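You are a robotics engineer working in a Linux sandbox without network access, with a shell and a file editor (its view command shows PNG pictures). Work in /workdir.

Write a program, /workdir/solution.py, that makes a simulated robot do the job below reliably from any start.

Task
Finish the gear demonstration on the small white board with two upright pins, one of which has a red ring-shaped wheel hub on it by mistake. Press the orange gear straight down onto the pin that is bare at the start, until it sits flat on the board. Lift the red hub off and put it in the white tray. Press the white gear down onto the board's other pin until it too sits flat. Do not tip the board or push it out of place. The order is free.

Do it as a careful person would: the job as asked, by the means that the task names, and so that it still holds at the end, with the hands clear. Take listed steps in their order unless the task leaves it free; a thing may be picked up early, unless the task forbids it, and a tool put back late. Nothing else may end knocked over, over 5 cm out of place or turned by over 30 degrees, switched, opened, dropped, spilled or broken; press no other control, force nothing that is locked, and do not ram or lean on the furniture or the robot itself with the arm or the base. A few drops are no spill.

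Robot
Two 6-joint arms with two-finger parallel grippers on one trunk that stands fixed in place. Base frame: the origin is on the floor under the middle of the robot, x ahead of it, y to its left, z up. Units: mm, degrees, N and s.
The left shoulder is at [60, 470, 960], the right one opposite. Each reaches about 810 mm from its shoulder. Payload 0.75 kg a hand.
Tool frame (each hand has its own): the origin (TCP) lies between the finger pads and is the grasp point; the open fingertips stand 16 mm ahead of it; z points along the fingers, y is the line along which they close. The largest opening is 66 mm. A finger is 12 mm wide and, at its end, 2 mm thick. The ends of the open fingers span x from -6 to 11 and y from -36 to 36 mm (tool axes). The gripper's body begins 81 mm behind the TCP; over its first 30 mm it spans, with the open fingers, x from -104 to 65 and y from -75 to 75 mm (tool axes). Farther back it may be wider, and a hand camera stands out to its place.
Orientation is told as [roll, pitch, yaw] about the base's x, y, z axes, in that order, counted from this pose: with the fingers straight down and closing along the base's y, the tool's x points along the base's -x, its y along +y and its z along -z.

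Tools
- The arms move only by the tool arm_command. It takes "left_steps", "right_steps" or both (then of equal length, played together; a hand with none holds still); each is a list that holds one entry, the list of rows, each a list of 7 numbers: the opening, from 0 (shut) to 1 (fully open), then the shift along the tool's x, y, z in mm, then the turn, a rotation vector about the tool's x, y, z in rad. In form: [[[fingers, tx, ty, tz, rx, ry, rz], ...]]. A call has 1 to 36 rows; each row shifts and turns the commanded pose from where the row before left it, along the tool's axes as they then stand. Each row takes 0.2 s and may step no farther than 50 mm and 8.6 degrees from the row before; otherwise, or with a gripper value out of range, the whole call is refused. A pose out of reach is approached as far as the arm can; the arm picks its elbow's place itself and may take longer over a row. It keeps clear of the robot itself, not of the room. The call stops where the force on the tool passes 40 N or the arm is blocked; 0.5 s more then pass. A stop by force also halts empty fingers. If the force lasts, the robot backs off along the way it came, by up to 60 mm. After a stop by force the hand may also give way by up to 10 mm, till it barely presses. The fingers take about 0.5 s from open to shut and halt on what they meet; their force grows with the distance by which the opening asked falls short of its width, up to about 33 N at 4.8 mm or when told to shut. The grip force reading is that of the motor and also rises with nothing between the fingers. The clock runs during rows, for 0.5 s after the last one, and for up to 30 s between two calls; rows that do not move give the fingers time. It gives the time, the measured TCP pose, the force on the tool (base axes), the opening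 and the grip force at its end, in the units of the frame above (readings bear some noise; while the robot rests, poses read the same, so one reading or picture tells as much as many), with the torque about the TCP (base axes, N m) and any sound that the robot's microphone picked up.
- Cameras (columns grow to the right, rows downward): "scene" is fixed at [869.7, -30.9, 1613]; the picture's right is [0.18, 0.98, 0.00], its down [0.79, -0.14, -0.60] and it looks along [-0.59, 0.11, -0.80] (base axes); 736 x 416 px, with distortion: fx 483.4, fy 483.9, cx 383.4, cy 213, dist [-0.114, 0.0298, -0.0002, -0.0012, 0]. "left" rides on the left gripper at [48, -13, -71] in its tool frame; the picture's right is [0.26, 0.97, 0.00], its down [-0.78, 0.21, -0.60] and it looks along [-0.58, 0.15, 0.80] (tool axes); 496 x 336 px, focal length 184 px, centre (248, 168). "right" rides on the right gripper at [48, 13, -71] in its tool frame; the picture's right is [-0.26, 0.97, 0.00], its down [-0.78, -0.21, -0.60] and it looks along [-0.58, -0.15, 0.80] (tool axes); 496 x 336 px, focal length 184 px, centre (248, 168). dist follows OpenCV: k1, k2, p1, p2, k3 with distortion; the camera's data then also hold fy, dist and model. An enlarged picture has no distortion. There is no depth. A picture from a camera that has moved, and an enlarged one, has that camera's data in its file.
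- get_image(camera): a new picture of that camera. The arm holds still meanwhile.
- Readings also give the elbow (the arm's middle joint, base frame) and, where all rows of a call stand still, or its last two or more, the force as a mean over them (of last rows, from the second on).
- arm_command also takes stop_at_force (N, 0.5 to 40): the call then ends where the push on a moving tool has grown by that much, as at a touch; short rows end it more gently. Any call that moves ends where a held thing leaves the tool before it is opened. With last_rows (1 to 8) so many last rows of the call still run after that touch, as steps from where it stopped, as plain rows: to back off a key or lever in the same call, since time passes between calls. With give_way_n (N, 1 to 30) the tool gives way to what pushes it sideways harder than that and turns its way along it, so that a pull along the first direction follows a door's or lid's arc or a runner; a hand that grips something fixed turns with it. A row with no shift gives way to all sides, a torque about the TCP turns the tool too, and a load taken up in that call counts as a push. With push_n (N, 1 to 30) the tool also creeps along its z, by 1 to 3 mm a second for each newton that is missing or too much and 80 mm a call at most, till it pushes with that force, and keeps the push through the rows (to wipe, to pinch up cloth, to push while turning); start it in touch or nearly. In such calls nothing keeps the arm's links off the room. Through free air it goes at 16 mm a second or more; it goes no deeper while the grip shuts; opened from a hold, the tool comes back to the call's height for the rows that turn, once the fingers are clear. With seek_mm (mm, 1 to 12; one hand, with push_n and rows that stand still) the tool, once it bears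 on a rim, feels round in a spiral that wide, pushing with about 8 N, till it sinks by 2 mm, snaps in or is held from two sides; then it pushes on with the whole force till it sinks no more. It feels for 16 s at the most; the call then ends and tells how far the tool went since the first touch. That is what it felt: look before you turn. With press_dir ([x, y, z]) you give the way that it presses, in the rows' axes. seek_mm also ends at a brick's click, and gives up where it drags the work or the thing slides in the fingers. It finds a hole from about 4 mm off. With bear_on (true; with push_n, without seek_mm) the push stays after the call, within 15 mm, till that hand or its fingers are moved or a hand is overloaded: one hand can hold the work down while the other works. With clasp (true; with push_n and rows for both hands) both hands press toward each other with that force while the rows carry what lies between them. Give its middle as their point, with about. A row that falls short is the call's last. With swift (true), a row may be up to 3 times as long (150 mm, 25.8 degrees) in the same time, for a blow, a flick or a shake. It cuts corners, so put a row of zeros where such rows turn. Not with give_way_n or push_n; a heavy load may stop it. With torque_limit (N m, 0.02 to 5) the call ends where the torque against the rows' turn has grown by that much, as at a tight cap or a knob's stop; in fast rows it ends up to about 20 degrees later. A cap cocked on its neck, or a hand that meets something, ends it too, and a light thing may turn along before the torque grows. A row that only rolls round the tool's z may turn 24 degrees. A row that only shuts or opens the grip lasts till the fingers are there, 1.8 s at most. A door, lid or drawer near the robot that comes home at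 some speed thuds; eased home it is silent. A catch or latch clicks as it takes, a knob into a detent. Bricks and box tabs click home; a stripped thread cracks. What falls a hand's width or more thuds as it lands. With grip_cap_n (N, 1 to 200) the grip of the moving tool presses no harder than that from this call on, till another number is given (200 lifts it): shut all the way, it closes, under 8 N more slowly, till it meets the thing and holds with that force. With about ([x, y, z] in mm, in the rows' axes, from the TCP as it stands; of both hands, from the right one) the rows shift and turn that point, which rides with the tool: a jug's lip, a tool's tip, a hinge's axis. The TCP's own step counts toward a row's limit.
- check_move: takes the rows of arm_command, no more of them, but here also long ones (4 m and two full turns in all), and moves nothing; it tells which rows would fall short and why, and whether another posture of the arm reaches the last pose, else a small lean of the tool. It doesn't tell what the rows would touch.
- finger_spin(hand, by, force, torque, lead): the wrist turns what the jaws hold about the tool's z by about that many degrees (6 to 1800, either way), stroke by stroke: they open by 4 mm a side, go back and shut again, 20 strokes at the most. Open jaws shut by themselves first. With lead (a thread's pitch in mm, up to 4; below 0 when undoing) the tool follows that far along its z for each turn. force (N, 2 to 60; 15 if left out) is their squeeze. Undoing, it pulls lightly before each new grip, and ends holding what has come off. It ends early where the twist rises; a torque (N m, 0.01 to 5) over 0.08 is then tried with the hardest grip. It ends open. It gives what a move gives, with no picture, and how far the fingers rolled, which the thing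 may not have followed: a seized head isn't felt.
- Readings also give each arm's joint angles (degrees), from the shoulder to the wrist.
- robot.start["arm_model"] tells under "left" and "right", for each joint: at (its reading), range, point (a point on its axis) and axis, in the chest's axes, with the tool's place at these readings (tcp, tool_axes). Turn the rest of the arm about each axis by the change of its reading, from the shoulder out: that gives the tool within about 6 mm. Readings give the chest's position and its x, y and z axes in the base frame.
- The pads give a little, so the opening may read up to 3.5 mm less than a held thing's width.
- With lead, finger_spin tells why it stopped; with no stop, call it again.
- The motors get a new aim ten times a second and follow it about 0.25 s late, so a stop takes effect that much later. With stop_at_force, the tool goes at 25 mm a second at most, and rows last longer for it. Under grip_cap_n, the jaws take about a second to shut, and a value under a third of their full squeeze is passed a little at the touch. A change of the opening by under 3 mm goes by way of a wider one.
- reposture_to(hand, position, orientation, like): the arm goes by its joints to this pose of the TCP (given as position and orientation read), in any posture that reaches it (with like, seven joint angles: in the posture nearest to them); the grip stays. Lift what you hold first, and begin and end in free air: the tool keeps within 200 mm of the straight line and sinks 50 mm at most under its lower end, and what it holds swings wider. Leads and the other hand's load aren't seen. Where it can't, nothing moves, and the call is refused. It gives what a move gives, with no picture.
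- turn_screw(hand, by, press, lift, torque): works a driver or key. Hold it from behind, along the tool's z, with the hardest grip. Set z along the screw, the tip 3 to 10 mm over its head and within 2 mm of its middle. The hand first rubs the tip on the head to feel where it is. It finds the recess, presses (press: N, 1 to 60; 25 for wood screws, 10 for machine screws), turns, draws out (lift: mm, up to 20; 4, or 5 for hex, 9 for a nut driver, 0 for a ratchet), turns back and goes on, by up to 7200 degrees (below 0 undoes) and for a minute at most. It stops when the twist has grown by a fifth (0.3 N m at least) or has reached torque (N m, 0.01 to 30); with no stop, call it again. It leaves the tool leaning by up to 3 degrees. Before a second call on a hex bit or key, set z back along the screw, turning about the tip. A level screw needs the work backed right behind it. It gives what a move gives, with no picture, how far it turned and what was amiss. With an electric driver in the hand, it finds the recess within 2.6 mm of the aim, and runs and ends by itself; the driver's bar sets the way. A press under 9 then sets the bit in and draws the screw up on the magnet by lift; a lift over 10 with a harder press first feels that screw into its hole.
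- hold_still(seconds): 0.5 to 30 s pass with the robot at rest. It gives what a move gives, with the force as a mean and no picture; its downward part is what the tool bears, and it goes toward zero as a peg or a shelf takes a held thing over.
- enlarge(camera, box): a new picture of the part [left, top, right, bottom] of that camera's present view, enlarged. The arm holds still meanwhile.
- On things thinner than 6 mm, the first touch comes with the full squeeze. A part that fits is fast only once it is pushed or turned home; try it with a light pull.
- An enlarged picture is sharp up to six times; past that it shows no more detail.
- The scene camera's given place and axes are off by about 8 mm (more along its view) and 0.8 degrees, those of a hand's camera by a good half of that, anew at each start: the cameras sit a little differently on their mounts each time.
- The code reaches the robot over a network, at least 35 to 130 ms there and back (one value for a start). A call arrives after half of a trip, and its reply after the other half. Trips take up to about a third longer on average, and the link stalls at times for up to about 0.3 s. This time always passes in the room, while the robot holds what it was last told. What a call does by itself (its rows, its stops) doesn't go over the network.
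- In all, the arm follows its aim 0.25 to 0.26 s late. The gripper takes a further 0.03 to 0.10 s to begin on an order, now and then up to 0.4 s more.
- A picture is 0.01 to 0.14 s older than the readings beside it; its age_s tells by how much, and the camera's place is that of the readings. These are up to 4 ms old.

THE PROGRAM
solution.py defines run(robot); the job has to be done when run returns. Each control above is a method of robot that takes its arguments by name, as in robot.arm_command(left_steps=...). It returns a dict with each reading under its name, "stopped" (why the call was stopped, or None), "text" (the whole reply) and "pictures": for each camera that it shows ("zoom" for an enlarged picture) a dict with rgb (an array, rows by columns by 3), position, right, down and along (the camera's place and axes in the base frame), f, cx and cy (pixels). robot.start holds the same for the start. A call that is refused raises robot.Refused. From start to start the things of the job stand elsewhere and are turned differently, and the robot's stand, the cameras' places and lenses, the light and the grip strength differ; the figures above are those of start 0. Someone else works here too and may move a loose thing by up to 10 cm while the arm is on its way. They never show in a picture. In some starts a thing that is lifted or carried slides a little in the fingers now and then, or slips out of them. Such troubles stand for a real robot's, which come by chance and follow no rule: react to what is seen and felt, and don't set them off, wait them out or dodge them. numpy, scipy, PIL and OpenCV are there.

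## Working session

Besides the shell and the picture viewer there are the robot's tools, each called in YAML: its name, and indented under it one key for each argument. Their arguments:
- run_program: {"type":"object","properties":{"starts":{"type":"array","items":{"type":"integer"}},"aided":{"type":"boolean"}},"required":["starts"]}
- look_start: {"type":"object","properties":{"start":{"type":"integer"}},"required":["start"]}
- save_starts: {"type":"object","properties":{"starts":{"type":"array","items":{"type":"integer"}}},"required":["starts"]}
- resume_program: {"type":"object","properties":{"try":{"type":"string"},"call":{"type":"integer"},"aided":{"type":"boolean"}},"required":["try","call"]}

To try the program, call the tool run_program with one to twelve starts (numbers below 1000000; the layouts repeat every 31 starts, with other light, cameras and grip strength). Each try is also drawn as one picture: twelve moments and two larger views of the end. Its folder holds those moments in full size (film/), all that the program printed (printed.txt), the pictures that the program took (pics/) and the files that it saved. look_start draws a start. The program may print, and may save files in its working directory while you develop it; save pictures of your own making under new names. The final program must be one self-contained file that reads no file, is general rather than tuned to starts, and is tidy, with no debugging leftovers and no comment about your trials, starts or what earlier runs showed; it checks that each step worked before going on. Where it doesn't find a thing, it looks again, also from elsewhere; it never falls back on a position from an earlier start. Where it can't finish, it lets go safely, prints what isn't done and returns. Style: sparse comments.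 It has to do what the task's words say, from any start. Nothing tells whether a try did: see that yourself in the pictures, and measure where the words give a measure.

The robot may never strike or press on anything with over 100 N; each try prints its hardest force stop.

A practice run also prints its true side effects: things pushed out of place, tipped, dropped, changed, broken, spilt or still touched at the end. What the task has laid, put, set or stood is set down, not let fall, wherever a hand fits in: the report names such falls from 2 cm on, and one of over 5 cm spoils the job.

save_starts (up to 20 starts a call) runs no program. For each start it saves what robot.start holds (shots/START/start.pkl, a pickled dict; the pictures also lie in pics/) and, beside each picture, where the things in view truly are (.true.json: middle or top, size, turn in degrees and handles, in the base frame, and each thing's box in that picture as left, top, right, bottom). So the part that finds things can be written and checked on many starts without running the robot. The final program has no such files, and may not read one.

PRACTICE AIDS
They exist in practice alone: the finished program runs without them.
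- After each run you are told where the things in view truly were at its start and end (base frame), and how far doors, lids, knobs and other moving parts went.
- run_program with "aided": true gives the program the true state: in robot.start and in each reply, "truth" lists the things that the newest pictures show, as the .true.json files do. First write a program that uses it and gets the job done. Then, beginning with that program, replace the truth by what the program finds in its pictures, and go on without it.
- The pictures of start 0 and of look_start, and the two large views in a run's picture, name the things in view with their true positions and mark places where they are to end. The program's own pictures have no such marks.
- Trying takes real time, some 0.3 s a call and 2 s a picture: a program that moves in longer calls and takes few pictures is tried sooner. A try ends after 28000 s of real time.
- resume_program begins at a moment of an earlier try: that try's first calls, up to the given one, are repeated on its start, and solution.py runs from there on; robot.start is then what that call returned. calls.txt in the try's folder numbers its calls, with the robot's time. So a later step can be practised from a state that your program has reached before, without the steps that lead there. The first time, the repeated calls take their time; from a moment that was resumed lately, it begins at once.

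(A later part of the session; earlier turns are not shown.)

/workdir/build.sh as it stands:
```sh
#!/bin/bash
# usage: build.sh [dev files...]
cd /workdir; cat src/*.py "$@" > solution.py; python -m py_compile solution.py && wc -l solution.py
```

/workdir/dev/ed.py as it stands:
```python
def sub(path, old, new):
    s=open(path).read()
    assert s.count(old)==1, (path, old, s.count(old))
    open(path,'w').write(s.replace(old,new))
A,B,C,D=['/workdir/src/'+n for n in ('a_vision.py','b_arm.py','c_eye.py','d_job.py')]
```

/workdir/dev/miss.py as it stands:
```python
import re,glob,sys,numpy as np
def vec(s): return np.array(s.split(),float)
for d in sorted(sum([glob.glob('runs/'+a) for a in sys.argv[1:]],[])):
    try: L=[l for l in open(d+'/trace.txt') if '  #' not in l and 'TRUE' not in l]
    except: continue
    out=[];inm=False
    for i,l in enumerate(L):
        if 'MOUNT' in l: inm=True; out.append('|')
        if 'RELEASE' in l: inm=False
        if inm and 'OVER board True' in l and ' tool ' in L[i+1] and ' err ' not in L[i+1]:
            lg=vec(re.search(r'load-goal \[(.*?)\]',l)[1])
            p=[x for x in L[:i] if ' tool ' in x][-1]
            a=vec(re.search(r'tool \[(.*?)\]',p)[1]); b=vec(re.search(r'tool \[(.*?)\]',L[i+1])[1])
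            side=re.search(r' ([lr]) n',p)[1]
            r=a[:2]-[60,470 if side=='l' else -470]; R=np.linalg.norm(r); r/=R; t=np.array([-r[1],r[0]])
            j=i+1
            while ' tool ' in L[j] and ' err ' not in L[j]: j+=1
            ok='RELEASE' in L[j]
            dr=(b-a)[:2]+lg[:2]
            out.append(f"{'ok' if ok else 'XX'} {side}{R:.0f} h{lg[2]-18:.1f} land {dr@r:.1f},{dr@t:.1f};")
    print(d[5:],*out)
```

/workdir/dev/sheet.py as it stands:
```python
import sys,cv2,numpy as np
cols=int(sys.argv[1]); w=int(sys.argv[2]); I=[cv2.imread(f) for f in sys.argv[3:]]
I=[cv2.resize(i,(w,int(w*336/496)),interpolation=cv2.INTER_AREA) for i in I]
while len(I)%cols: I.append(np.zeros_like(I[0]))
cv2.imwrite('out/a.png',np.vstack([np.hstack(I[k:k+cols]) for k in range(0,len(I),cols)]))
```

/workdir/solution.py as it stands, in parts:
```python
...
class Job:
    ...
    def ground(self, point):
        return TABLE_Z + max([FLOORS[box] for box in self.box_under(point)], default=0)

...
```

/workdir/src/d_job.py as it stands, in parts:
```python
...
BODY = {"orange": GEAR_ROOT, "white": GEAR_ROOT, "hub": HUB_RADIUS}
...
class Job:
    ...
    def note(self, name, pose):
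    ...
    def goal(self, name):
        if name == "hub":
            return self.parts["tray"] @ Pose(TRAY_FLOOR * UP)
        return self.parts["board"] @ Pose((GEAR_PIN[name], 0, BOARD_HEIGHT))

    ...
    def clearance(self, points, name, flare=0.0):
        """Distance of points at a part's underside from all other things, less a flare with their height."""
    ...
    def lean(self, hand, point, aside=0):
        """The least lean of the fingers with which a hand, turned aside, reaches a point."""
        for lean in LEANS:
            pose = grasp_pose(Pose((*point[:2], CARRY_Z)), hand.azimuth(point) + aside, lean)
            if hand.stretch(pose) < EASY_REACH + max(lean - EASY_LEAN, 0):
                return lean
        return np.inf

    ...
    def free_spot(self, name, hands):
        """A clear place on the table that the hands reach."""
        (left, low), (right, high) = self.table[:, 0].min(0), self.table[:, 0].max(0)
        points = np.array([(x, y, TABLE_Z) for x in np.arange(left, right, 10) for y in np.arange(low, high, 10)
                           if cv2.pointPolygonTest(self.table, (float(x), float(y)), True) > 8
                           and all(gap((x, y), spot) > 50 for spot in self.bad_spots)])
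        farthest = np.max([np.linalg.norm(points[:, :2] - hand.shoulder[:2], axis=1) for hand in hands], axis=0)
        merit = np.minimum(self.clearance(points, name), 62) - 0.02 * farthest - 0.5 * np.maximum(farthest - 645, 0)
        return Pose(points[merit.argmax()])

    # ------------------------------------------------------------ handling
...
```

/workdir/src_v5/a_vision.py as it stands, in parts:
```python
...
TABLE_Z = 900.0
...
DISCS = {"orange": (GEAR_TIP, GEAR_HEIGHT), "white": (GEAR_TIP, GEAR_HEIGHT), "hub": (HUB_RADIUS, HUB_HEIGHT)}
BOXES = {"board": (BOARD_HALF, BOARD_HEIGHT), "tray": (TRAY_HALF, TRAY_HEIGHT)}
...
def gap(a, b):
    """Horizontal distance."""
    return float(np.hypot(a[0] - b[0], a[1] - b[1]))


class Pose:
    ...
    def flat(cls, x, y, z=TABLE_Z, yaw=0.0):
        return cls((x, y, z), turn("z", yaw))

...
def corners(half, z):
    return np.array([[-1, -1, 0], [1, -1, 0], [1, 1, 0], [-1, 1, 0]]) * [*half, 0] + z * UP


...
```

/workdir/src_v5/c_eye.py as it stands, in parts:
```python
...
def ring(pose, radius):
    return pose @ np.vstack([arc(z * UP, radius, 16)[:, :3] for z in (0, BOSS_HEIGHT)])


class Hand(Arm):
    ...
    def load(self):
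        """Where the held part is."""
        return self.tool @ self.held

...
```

```bash
cd /workdir && python dev/miss.py '029*' | cut -c1-300; python dev/rep.py '029*' | cut -c1-260
```

```text
029_start104 | ok l553 h2.6 land -0.3,0.3; | ok l598 h2.8 land -0.9,-0.2;
029_start113 | ok r631 h2.2 land -0.7,0.5; | ok l560 h3.2 land -0.1,-0.6;
029_start119 | ok l455 h4.0 land -0.9,-0.4; | ok l500 h4.3 land -0.5,0.4;
029_start125 | ok l583 h2.0 land 0.2,-0.9; | ok l625 h2.0 land 0.1,-0.9;
029_start211 | ok l526 h4.8 land -0.7,-0.1; | ok l569 h4.5 land 0.4,-0.1;
029_start215 | ok l556 h2.6 land -0.3,-0.5; | ok l602 h1.0 land -1.3,-0.3;
029_start216 | ok l556 h4.3 land -0.7,0.4; | ok l608 h2.2 land 0.1,-0.5;
029_start217 | ok l559 h2.3 land 0.2,0.0; | ok l607 h1.5 land -0.7,-0.9;
029_start221 | ok l581 h5.4 land -0.0,-0.1; | ok l628 h3.4 land -0.2,-0.1;
029_start35 | ok l581 h4.7 land -1.1,0.1; | ok l627 h2.4 land -0.8,0.2;
== 029_start35  154.0  pics 40
   [L orange 30] MOUNT@29.6:2looks [L hub 25] [R hub 20] spot@91.3tray [L white 30] MOUNT@124.2:4looks
   low  cpu 14
== 029_start104  148.8  pics 35
   [L orange 30] MOUNT@26.2:3looks [L hub 20] [R hub 10] spot@94.6tray [L white 20] MOUNT@127.7:2looks
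   low  cpu 12
== 029_start113  155.1  pics 43
   spot@18.0orange [R orange 25] MOUNT@38.7:5looks [R hub 35] spot@88.7tray [L white 10] MOUNT@118.2:4looks
   low #3o0.15 #30w0.72 #33w0.71 #36w0.73 #39w0.74 cpu 27
== 029_start119  129.0  pics 34
   [L orange 10] MOUNT@27.4:4looks [L hub 35] spot@71.6tray spot@88.7white [L white 10] MOUNT@107.6:2looks
   low #23w0.14 cpu 20
== 029_start125  176.2  pics 39
   spot@29.3orange [L orange 15] MOUNT@49.5:2looks [L hub 25] [R hub 10] spot@117.2tray [L white 30] MOUNT@148.5:3looks
   low #3o0.08 cpu 32
== 029_start211  175.5  pics 38
   [L orange 10] MOUNT@29.9:2looks [L hub 10] [R hub 10] 88.8 !! FAIL in pick the hub is not where it was LET_GO@88.8 spot@94.6hub [R hub 25] spot@118.7tray [L white 15] MOUNT@147.6:2looks
   low #18h0.17 #19h0.10 #36b0.66 cpu 22
== 029_start215  176.4  pics 57
   [L orange 25] MOUNT@27.7:7looks [L hub 20] [R hub 20] spot@108.9tray [L white 25] MOUNT@139.6:6looks
   low  cpu 20
== 029_start216  144.7  pics 36
   [L orange 30] MOUNT@24.6:3looks [L hub 20] [R hub 30] spot@94.8tray [L white 25] MOUNT@122.1:2looks
   low #36w0.73 cpu 12
== 029_start217  163.6  pics 40
   spot@13.2board [L orange 10] MOUNT@40.8:5looks [L hub 25] [R hub 30] spot@111.5tray [L white 25] MOUNT@143.3:2looks
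   low #1b0.34 cpu 26
== 029_start221  157.7  pics 38
   [L orange 30] MOUNT@31.6:2looks [L hub 25] [R hub 25] spot@99.0tray [L white 30] MOUNT@131.2:3looks
   low  cpu 12
```

```bash
cd /workdir && grep -n -B14 -A14 "FAIL" runs/029_start211/trace.txt | cut -c1-170; python dev/sheet.py 3 500 runs/029_start211/fit01[5-9].jpg runs/029_start211/fit020.jpg; ./build.sh; python -m pyflakes solution.py 2>&1 | head; awk 'length>119' solution.py | wc -l
```

```text
69-  71.9 RELEASE left
70-  72.8      l n1 tool [347.1  -1.1 920.7] cmd-read [ 2.5 -4.4 15.7] F [-3.   4.   1.1] w 50.2
71-  74.8      l n4 tool [347.2  -1.2 920.8] cmd-read [ 2.4 -4.3 15.6] F [-2.8  3.9 -0.7] w 59.5
72-  76.5      l n5 tool [347.8  -2.7 943.5] cmd-read [ 2.1 -3.5 38.1] F [-1.6  1.9 -8.8] w 59.5 move err [ 0.6 -1.5  0.7] [-0.1  0.1 -0.1]
73-  78.5      l n6 tool [ 337.9   13.1 1045.5] cmd-read [-1.1  0.4 33.5] F [-0.4  0.9 -8.5] w 66.0 move err [-0.98  1.81  2.94] [-0.3 -0.2 -0.1]
74-  81.4      l n11 tool [ 322.7  400.2 1094. ] cmd-read [-2.8  0.4  7.9] F [11.5 -3.7  6.6] w 66.0 move err [1.8  0.18 3.98] [0.3 0.2 0. ]
75-  81.4 LOCATE right hub
76-  81.4 SEARCH right hub
77-  85.1      r n15 tool [342.5  -5.8 972.8] cmd-read [ 1.5  3.2 14.1] F [-12.2 -19.6  -7.2] w 66.0 move err [-1.09  1.5  -5.09] [-0.1  0.4  0. ]
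78-  85.1 calibrate right True [-0.52 -2.74  3.15]
79-  85.1   #17 hub q 0.96 s 0.09 [351.76  -4.61 896.34] yaw -19.9 tilt 5.25 d [ 4.2 -3.8 -3.7] 0.2s
80-  85.1 PICK right hub 10
81-  88.8      r n11 tool [347.4  -0.5 933.8] cmd-read [-0.1  3.8  9.7] F [2.4 4.8 6.1] w 66.0 settle err [ 0.57 -1.22 -2.81] [ 0.2 -0.   0. ]
82-  88.8   #18 hub q 0.17 s 0.24 [350.18 -10.22 888.29] yaw -15.7 tilt 33.57 d [  3.9 -10.1 -11.7] 1.5s
83:  88.8 !! FAIL in pick the hub is not where it was
84-  88.8 LET_GO right
85-  92.0      r n4 tool [346.9  -0.5 932.6] cmd-read [ 0.4  3.8 10.9] F [1.6 1.1 4.2] w 66.0
86-  93.5      r n4 tool [346.8   0.7 959.1] cmd-read [ 0.7  2.9 36.2] F [-0.1 -3.5 -7.9] w 66.0 move err [-0.1   1.2   1.28] [0.2 0.1 0.2]
87-  93.5 LOCATE right hub
88-  93.5 SEARCH right hub
89-  94.6      r n2 tool [342.3  -7.  977. ] cmd-read [-0.5 -0.9 30.7] F [11.8 21.2  1.8] w 66.0 move err [-0.01 -0.3  -0.85] [ 0.1  0.1 -0.2]
90-  94.6   #19 hub q 0.10 s 0.47 [355.55 -12.96 891.47] yaw -20.2 tilt 27.77 d [  9.3 -12.8  -8.5] 1.4s
91-  94.6   spot hub True [368.8   73.35 900.  ] yaw 0.0 tilt 0.00 [0.98 0.33 0.26 0.24 0.19]
92-  98.0      r n4 tool [357.3  53.7 975.5] cmd-read [ 2.   4.  16.5] F [ -8.5 -17.8  -1.9] w 66.0 move err [0.29 1.11 0.18] [ 0.1  0.1 -0.1]
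93-  98.0   #20 hub q 0.99 s 0.14 [363.13  78.01 902.69] yaw 0.0 tilt 0.85 d [-5.7  4.7  2.7] 0.2s
94-  98.0 PICK right hub 25
95- 101.8      r n13 tool [363.   73.7 936.8] cmd-read [-0.   3.2 11.6] F [3.2 4.5 6. ] w 66.0 settle err [ 0.06 -0.54 -1.26] [-0.1 -0.4 -0. ]
96- 101.8   #21 hub q 1.00 s 0.11 [360.8   75.   896.41] yaw -0.1 tilt 2.32 d [-2.6 -1.9 -3.6] 0.2s
97- 104.9      r n10 tool [359.6  73.9 937.3] cmd-read [ 1.2  3.  12. ] F [-1.4 -3.   3.4] w 66.0 settle err [-1.35  0.1  -0.72] [0.1 0.5 0.1]
1323 solution.py
python3.13: No module named pyflakes
0
```

View /workdir/out/a.png

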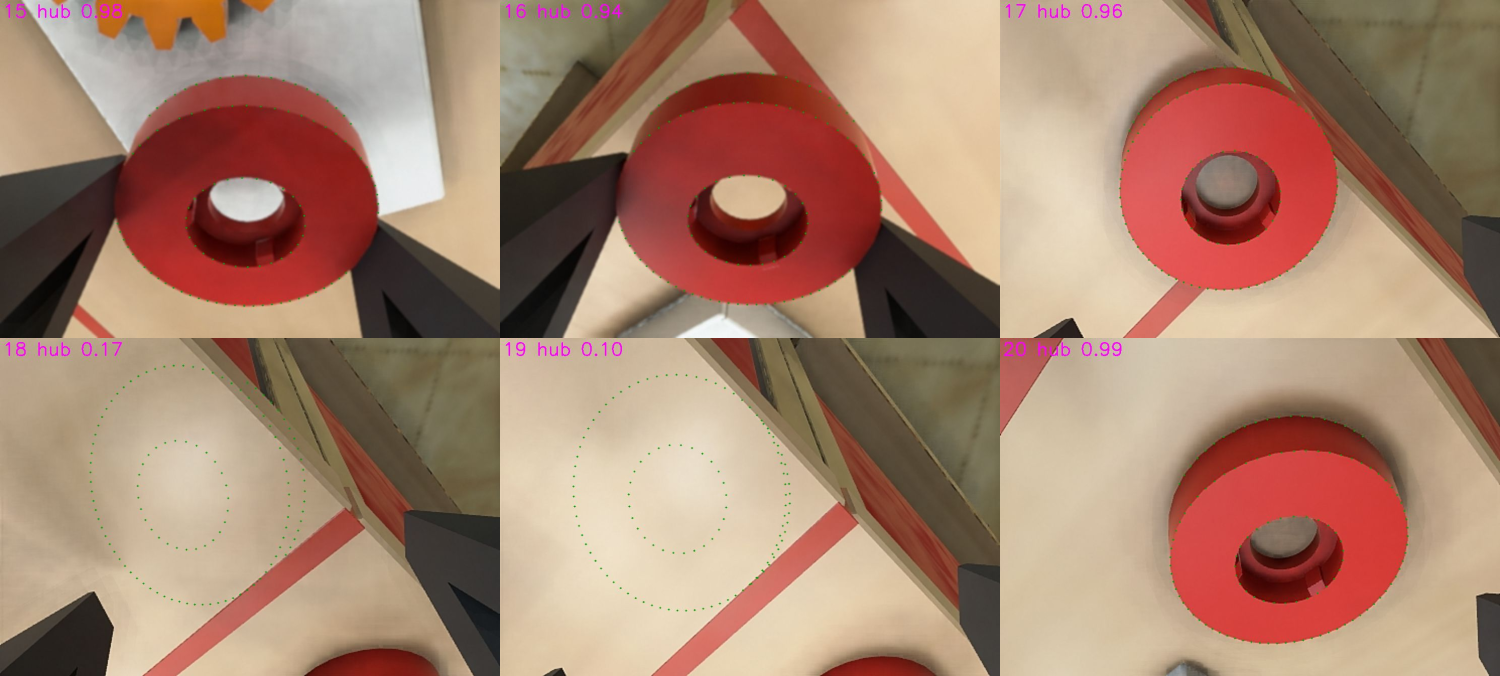

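```bash
cd /workdir && cat > dev/t_spot.py <<'E'
import glob,pickle,json,sys
for f in sorted(glob.glob('/workdir/src/*.py')): exec(compile(open(f).read(),f,'exec'))
class R: pass
for s in range(31):
    d=f'/workdir/shots/{s}'
    r=R(); r.start=pickle.load(open(d+'/start.pkl','rb'))
    T=json.load(open(glob.glob(d+'/pics/*scene*.true.json')[0]))['things']
    g=lambda n:[t for t in T if t['name']==n]
    try:
        gears=sorted(g('bored gear'),key=lambda t:t['centre'][1]); b=g('gear board')[0]; t=g('sorting tray')[0]; gears[1]
        edge=[x for x in T if 'island drawer' in x['name']][0]['centre'][0]-166
    except Exception as e: print(s,'skip'); continue
    j=Job(r)
    j.note('board',Pose.flat(*b['centre'][:2])); j.note('tray',Pose.flat(*t['centre'][:2]))
    j.note('orange',Pose.flat(*gears[0]['centre'][:2])); j.note('white',Pose.flat(*gears[1]['centre'][:2])); j.note('hub',j.goal('white'))
    fp=[j.parts[n]@corners(BOXES[n][0],0) for n in BOXES]+[ring(j.parts[n],BODY[n]) for n in DISCS]
    j.table=cv2.convexHull(np.vstack(fp)[:,:2].astype(np.float32))
    j.note('orange',j.goal('orange'))
    p=j.free_spot('hub',j.hands).t
    print(s,'spot',p[:2].round(),'edge',round(p[0]-edge),'depth',round(cv2.pointPolygonTest(j.table,(p[0],p[1]),True)),'clear',j.clearance(p[None],'hub').round(),'lean',[j.lean(h,p) for h in j.hands],'| nearest gear to edge',min(x['centre'][0] for x in gears)-edge)
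E
python dev/t_spot.py
```

```text
0 spot [451.  50.] edge 131 depth 14 clear [62.] lean [10, 30] | nearest gear to edge 105.0
1 spot [365.   0.] edge 95 depth 10 clear [86.] lean [10, 10] | nearest gear to edge 109.0
2 spot [397.  10.] edge 77 depth 15 clear [70.] lean [10, 15] | nearest gear to edge 61.0
3 spot [357.  -5.] edge 87 depth 13 clear [76.] lean [10, 10] | nearest gear to edge 81.0
4 skip
5 spot [406.  50.] edge 136 depth 15 clear [66.] lean [10, 25] | nearest gear to edge 130.0
6 spot [440.  50.] edge 170 depth 10 clear [65.] lean [10, 30] | nearest gear to edge 134.0
7 spot [385. -33.] edge 115 depth 17 clear [65.] lean [20, 10] | nearest gear to edge 99.0
8 spot [439.  23.] edge 119 depth 10 clear [70.] lean [15, 25] | nearest gear to edge 133.0
9 spot [397.  20.] edge 127 depth 11 clear [62.] lean [10, 15] | nearest gear to edge 121.0
10 spot [461.  60.] edge 191 depth 9 clear [72.] lean [10, 35] | nearest gear to edge 185.0
11 spot [393. -30.] edge 23 depth 14 clear [63.] lean [20, 10] | nearest gear to edge 27.0
12 spot [272.  60.] edge 2 depth 12 clear [70.] lean [10, 10] | nearest gear to edge 48.0
13 spot [457.  50.] edge 187 depth 10 clear [63.] lean [15, 30] | nearest gear to edge 201.0
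14 spot [427.  50.] edge 157 depth 17 clear [64.] lean [10, 30] | nearest gear to edge 161.0
15 spot [455.  42.] edge 135 depth 13 clear [60.] lean [15, 30] | nearest gear to edge 182.0
16 spot [340. -30.] edge 20 depth 13 clear [67.] lean [10, 10] | nearest gear to edge 24.0
17 spot [347.  10.] edge 27 depth 14 clear [70.] lean [10, 10] | nearest gear to edge 58.0
18 spot [462.  50.] edge 192 depth 8 clear [62.] lean [15, 35] | nearest gear to edge 206.0
19 spot [420. -40.] edge 50 depth 12 clear [70.] lean [25, 10] | nearest gear to edge 95.0
20 spot [347. -40.] edge 27 depth 12 clear [70.] lean [15, 10] | nearest gear to edge 85.0
21 spot [340.   5.] edge 70 depth 15 clear [67.] lean [10, 10] | nearest gear to edge 74.0
22 skip
23 spot [344.  10.] edge 74 depth 17 clear [70.] lean [10, 10] | nearest gear to edge 90.0
24 spot [412.   0.] edge 92 depth 17 clear [63.] lean [15, 15] | nearest gear to edge 96.0
25 spot [344.   0.] edge 24 depth 15 clear [76.] lean [10, 10] | nearest gear to edge 28.0
26 spot [354.  60.] edge 34 depth 12 clear [70.] lean [10, 20] | nearest gear to edge 104.0
27 spot [325.  50.] edge 55 depth 10 clear [67.] lean [10, 15] | nearest gear to edge 59.0
28 spot [326. -40.] edge 56 depth 18 clear [70.] lean [10, 10] | nearest gear to edge 60.0
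29 spot [450.  10.] edge 180 depth 12 clear [70.] lean [20, 25] | nearest gear to edge 199.0
30 spot [459.  50.] edge 139 depth 15 clear [61.] lean [15, 35] | nearest gear to edge 113.0
```

```bash
cd /workdir && python - <<'E'
import json,glob
for s in (12,17,20,26):
    T=json.load(open(glob.glob(f'shots/{s}/pics/*scene*.true.json')[0]))['things']
    print(s,[(t['name'][:12],t.get('centre'),t.get('size') if 'drawer' in t['name'] else '') for t in T if any(k in t['name'] for k in('gear b','sorting tray','bored','second isl')) and 'centre' in t])
E
python dev/sheet.py 2 736 shots/12/pics/*scene.png shots/20/pics/*scene.png
```

```text
12 [('bored gear', [334.0, 52.0, 904.0], ''), ('bored gear', [318.0, 308.0, 904.0], ''), ('gear board', [347.0, 170.0, 913.0], ''), ('sorting tray', [337.0, -70.0, 911.0], ''), ('second islan', [436.0, 351.0, 784.0], None)]
17 [('bored gear', [428.0, 22.0, 904.0], ''), ('bored gear', [378.0, 247.0, 904.0], ''), ('gear board', [422.0, 120.0, 913.0], ''), ('sorting tray', [412.0, -120.0, 911.0], '')]
20 [('bored gear', [409.0, -43.0, 904.0], ''), ('bored gear', [405.0, 216.0, 904.0], ''), ('sorting tray', [412.0, -170.0, 911.0], ''), ('gear board', [422.0, 70.0, 913.0], ''), ('second islan', [486.0, 251.0, 784.0], None)]
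26 [('bored gear', [424.0, 87.0, 904.0], ''), ('bored gear', [435.0, 275.0, 904.0], ''), ('sorting tray', [419.0, -70.0, 911.0], ''), ('gear board', [429.0, 170.0, 913.0], ''), ('second islan', [486.0, 351.0, 784.0], None)]
```

View /workdir/out/a.png

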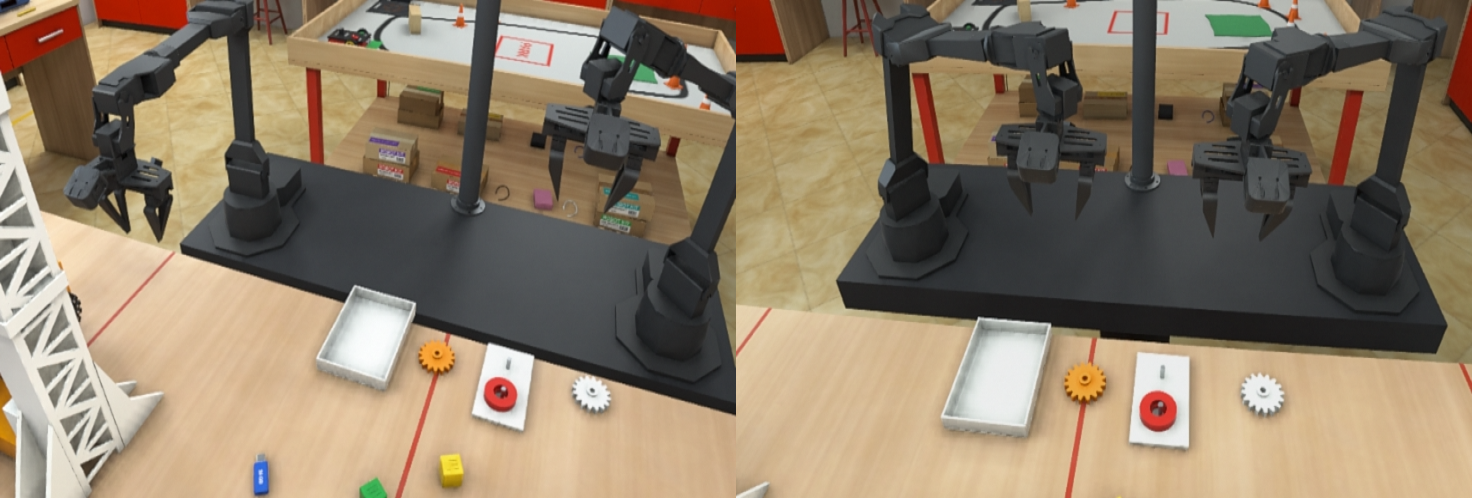

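```bash
cd /workdir && python - <<'E'
exec(open('/workdir/dev/ed.py').read())
sub(D,'''        """A clear place on the table that the hands reach."""
        (left, low), (right, high) = self.table[:, 0].min(0), self.table[:, 0].max(0)
        points = np.array([(x, y, TABLE_Z) for x in np.arange(left, right, 10) for y in np.arange(low, high, 10)
                           if cv2.pointPolygonTest(self.table, (float(x), float(y)), True) > 8
                           and all(gap((x, y), spot) > 50 for spot in self.bad_spots)])
        farthest = np.max([np.linalg.norm(points[:, :2] - hand.shoulder[:2], axis=1) for hand in hands], axis=0)
        merit = np.minimum(self.clearance(points, name), 62) - 0.02 * farthest - 0.5 * np.maximum(farthest - 645, 0)
        return Pose(points[merit.argmax()])
''','''        """A clear place that the hands reach, well among the other things so that it is on the table."""
        (left, low), (right, high) = self.table[:, 0].min(0), self.table[:, 0].max(0)
        points = np.array([(x, y, TABLE_Z) for x in np.arange(left, right, 10) for y in np.arange(low, high, 10)
                           if all(gap((x, y), spot) > 50 for spot in self.bad_spots)], float)
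        inset = np.array([cv2.pointPolygonTest(self.table, (x, y), True) for x, y, _ in points])
        farthest = np.max([np.linalg.norm(points[:, :2] - hand.shoulder[:2], axis=1) for hand in hands], axis=0)
        merit = (np.minimum(self.clearance(points, name), 62) + 0.15 * np.minimum(inset, 55)
                 - 0.02 * farthest - 0.5 * np.maximum(farthest - 640, 0))
        return Pose(points[np.where(inset > 8, merit, -np.inf).argmax()])
''')
E
python dev/t_spot.py; sed -i "s/p=j.free_spot('hub',j.hands).t/p=j.free_spot('hub',[j.hands[int(sys.argv[1])]] if sys.argv[1:] else j.hands).t/" dev/t_spot.py; python dev/t_spot.py 0 | awk '{print $1,$3,$4,$5,$6,$7,$8,$9,$10,$11}' | paste - - ; python dev/t_spot.py 1 | awk '{print $1,$3,$4,$5,$6,$7,$8,$9,$10,$11}' | paste - -
```

```text
0 spot [451.  50.] edge 131 depth 14 clear [62.] lean [10, 30] | nearest gear to edge 105.0
1 spot [425. -30.] edge 155 depth 61 clear [63.] lean [25, 10] | nearest gear to edge 109.0
2 spot [437.  10.] edge 117 depth 55 clear [70.] lean [15, 20] | nearest gear to edge 61.0
3 spot [407.  -5.] edge 137 depth 61 clear [70.] lean [15, 15] | nearest gear to edge 81.0
4 skip
5 spot [416.  60.] edge 146 depth 27 clear [72.] lean [10, 30] | nearest gear to edge 130.0
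6 spot [440.  50.] edge 170 depth 10 clear [65.] lean [10, 30] | nearest gear to edge 134.0
7 spot [425. -43.] edge 155 depth 56 clear [70.] lean [25, 10] | nearest gear to edge 99.0
8 spot [469.  23.] edge 149 depth 40 clear [70.] lean [20, 30] | nearest gear to edge 133.0
9 spot [427.  50.] edge 157 depth 51 clear [65.] lean [10, 30] | nearest gear to edge 121.0
10 spot [471.  50.] edge 201 depth 17 clear [60.] lean [15, 35] | nearest gear to edge 185.0
11 spot [433. -40.] edge 63 depth 55 clear [70.] lean [25, 10] | nearest gear to edge 27.0
12 spot [322.  60.] edge 52 depth 62 clear [70.] lean [10, 15] | nearest gear to edge 48.0
13 spot [457.  50.] edge 187 depth 10 clear [63.] lean [15, 30] | nearest gear to edge 201.0
14 spot [427.  50.] edge 157 depth 17 clear [64.] lean [10, 30] | nearest gear to edge 161.0
15 spot [455.  42.] edge 135 depth 13 clear [60.] lean [15, 30] | nearest gear to edge 182.0
16 spot [390. -40.] edge 70 depth 63 clear [70.] lean [20, 10] | nearest gear to edge 24.0
17 spot [397.  10.] edge 77 depth 64 clear [70.] lean [10, 15] | nearest gear to edge 58.0
18 spot [462.  50.] edge 192 depth 8 clear [62.] lean [15, 35] | nearest gear to edge 206.0
19 spot [460. -30.] edge 90 depth 51 clear [60.] lean [30, 15] | nearest gear to edge 95.0
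20 spot [397. -40.] edge 77 depth 62 clear [70.] lean [20, 10] | nearest gear to edge 85.0
21 spot [380.  25.] edge 110 depth 59 clear [70.] lean [10, 15] | nearest gear to edge 74.0
22 skip
23 spot [384.  10.] edge 114 depth 57 clear [70.] lean [10, 15] | nearest gear to edge 90.0
24 spot [452. -30.] edge 132 depth 57 clear [70.] lean [25, 15] | nearest gear to edge 96.0
25 spot [384.  10.] edge 64 depth 56 clear [70.] lean [10, 15] | nearest gear to edge 28.0
26 spot [404.  60.] edge 84 depth 62 clear [70.] lean [10, 25] | nearest gear to edge 104.0
27 spot [375.  60.] edge 105 depth 61 clear [70.] lean [10, 25] | nearest gear to edge 59.0
28 spot [366. -40.] edge 96 depth 58 clear [70.] lean [15, 10] | nearest gear to edge 60.0
29 spot [480.  10.] edge 210 depth 42 clear [70.] lean [25, 30] | nearest gear to edge 199.0
30 spot [459.  50.] edge 139 depth 15 clear [61.] lean [15, 35] | nearest gear to edge 113.0
0 [491. 60.] edge 171 depth 56 clear [70.] lean	1 [425. -30.] edge 155 depth 61 clear [63.] lean
2 [437. 10.] edge 117 depth 55 clear [70.] lean	3 [407. -5.] edge 137 depth 61 clear [70.] lean
4         	5 [446. 60.] edge 176 depth 56 clear [70.] lean
6 [490. 60.] edge 220 depth 61 clear [70.] lean	7 [425. -43.] edge 155 depth 56 clear [70.] lean
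8 [489. 23.] edge 169 depth 60 clear [70.] lean	9 [437. 70.] edge 167 depth 58 clear [72.] lean
10 [511. 60.] edge 241 depth 58 clear [70.] lean	11 [433. -40.] edge 63 depth 55 clear [70.] lean
12 [322. 60.] edge 52 depth 62 clear [70.] lean	13 [507. 60.] edge 237 depth 58 clear [70.] lean
14 [467. 60.] edge 197 depth 58 clear [70.] lean	15 [505. 52.] edge 185 depth 62 clear [70.] lean
16 [390. -40.] edge 70 depth 63 clear [70.] lean	17 [397. 10.] edge 77 depth 64 clear [70.] lean
18 [512. 60.] edge 242 depth 59 clear [70.] lean	19 [460. -30.] edge 90 depth 51 clear [60.] lean
20 [397. -40.] edge 77 depth 62 clear [70.] lean	21 [380. 35.] edge 110 depth 59 clear [67.] lean
22         	23 [384. 10.] edge 114 depth 57 clear [70.] lean
24 [452. -30.] edge 132 depth 57 clear [70.] lean	25 [384. 20.] edge 64 depth 56 clear [68.] lean
26 [404. 60.] edge 84 depth 62 clear [70.] lean	27 [375. 60.] edge 105 depth 61 clear [70.] lean
28 [366. -40.] edge 96 depth 58 clear [70.] lean	29 [500. 10.] edge 230 depth 62 clear [70.] lean
30 [499. 60.] edge 179 depth 56 clear [70.] lean	
0 [531. -70.] edge 211 depth 60 clear [53.] lean	1 [425. -40.] edge 155 depth 58 clear [70.] lean
2 [437. 10.] edge 117 depth 55 clear [70.] lean	3 [407. -5.] edge 137 depth 61 clear [70.] lean
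4         	5 [416. 60.] edge 146 depth 27 clear [72.] lean
6 [530. -70.] edge 260 depth 60 clear [53.] lean	7 [425. -43.] edge 155 depth 56 clear [70.] lean
8 [469. 23.] edge 149 depth 40 clear [70.] lean	9 [427. 50.] edge 157 depth 51 clear [65.] lean
10 [541. -70.] edge 271 depth 60 clear [53.] lean	11 [433. -40.] edge 63 depth 55 clear [70.] lean
12 [322. 60.] edge 52 depth 62 clear [70.] lean	13 [547. -70.] edge 277 depth 60 clear [53.] lean
14 [427. 50.] edge 157 depth 17 clear [64.] lean	15 [495. -78.] edge 175 depth 60 clear [53.] lean
16 [390. -40.] edge 70 depth 63 clear [70.] lean	17 [397. 10.] edge 77 depth 64 clear [70.] lean
18 [542. -70.] edge 272 depth 60 clear [53.] lean	19 [470. -40.] edge 100 depth 62 clear [70.] lean
20 [397. -40.] edge 77 depth 62 clear [70.] lean	21 [380. 25.] edge 110 depth 59 clear [70.] lean
22         	23 [384. 10.] edge 114 depth 57 clear [70.] lean
24 [452. -30.] edge 132 depth 57 clear [70.] lean	25 [384. 10.] edge 64 depth 56 clear [70.] lean
26 [404. 60.] edge 84 depth 62 clear [70.] lean	27 [375. 60.] edge 105 depth 61 clear [70.] lean
28 [366. -40.] edge 96 depth 58 clear [70.] lean	29 [480. 10.] edge 210 depth 42 clear [70.] lean
30 [539. -70.] edge 219 depth 60 clear [53.] lean	
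```

```bash
cd /workdir && python - <<'E'
exec(open('/workdir/dev/ed.py').read())
sub(D,'''        return Pose(points[np.where(inset > 8, merit, -np.inf).argmax()])
''','''        best = points[np.where(inset > 8, merit, -np.inf).argmax()]
        return Pose((*best[:2], self.ground(best)))
''')
E
python dev/t_spot.py | head -3; ./build.sh; awk 'length>119' solution.py | wc -l; grep -n "open(\|pickle\|truth\|print(" solution.py; cp solution.py out/final_candidate2.py; md5sum solution.py
```

```text
0 spot [451.  50.] edge 131 depth 14 clear [62.] lean [10, 30] | nearest gear to edge 105.0
1 spot [425. -30.] edge 155 depth 61 clear [63.] lean [25, 10] | nearest gear to edge 109.0
2 spot [437.  10.] edge 117 depth 55 clear [70.] lean [15, 20] | nearest gear to edge 61.0
1325 solution.py
0
1315:        print("Gave up:", error)
1323:        print("Not done:", "; ".join(missing))
1325:        print("Done: both gears sit on their pins and the hub is in the tray.")
3cd6def37c7b1181a25987f9d02b694e  solution.py
```

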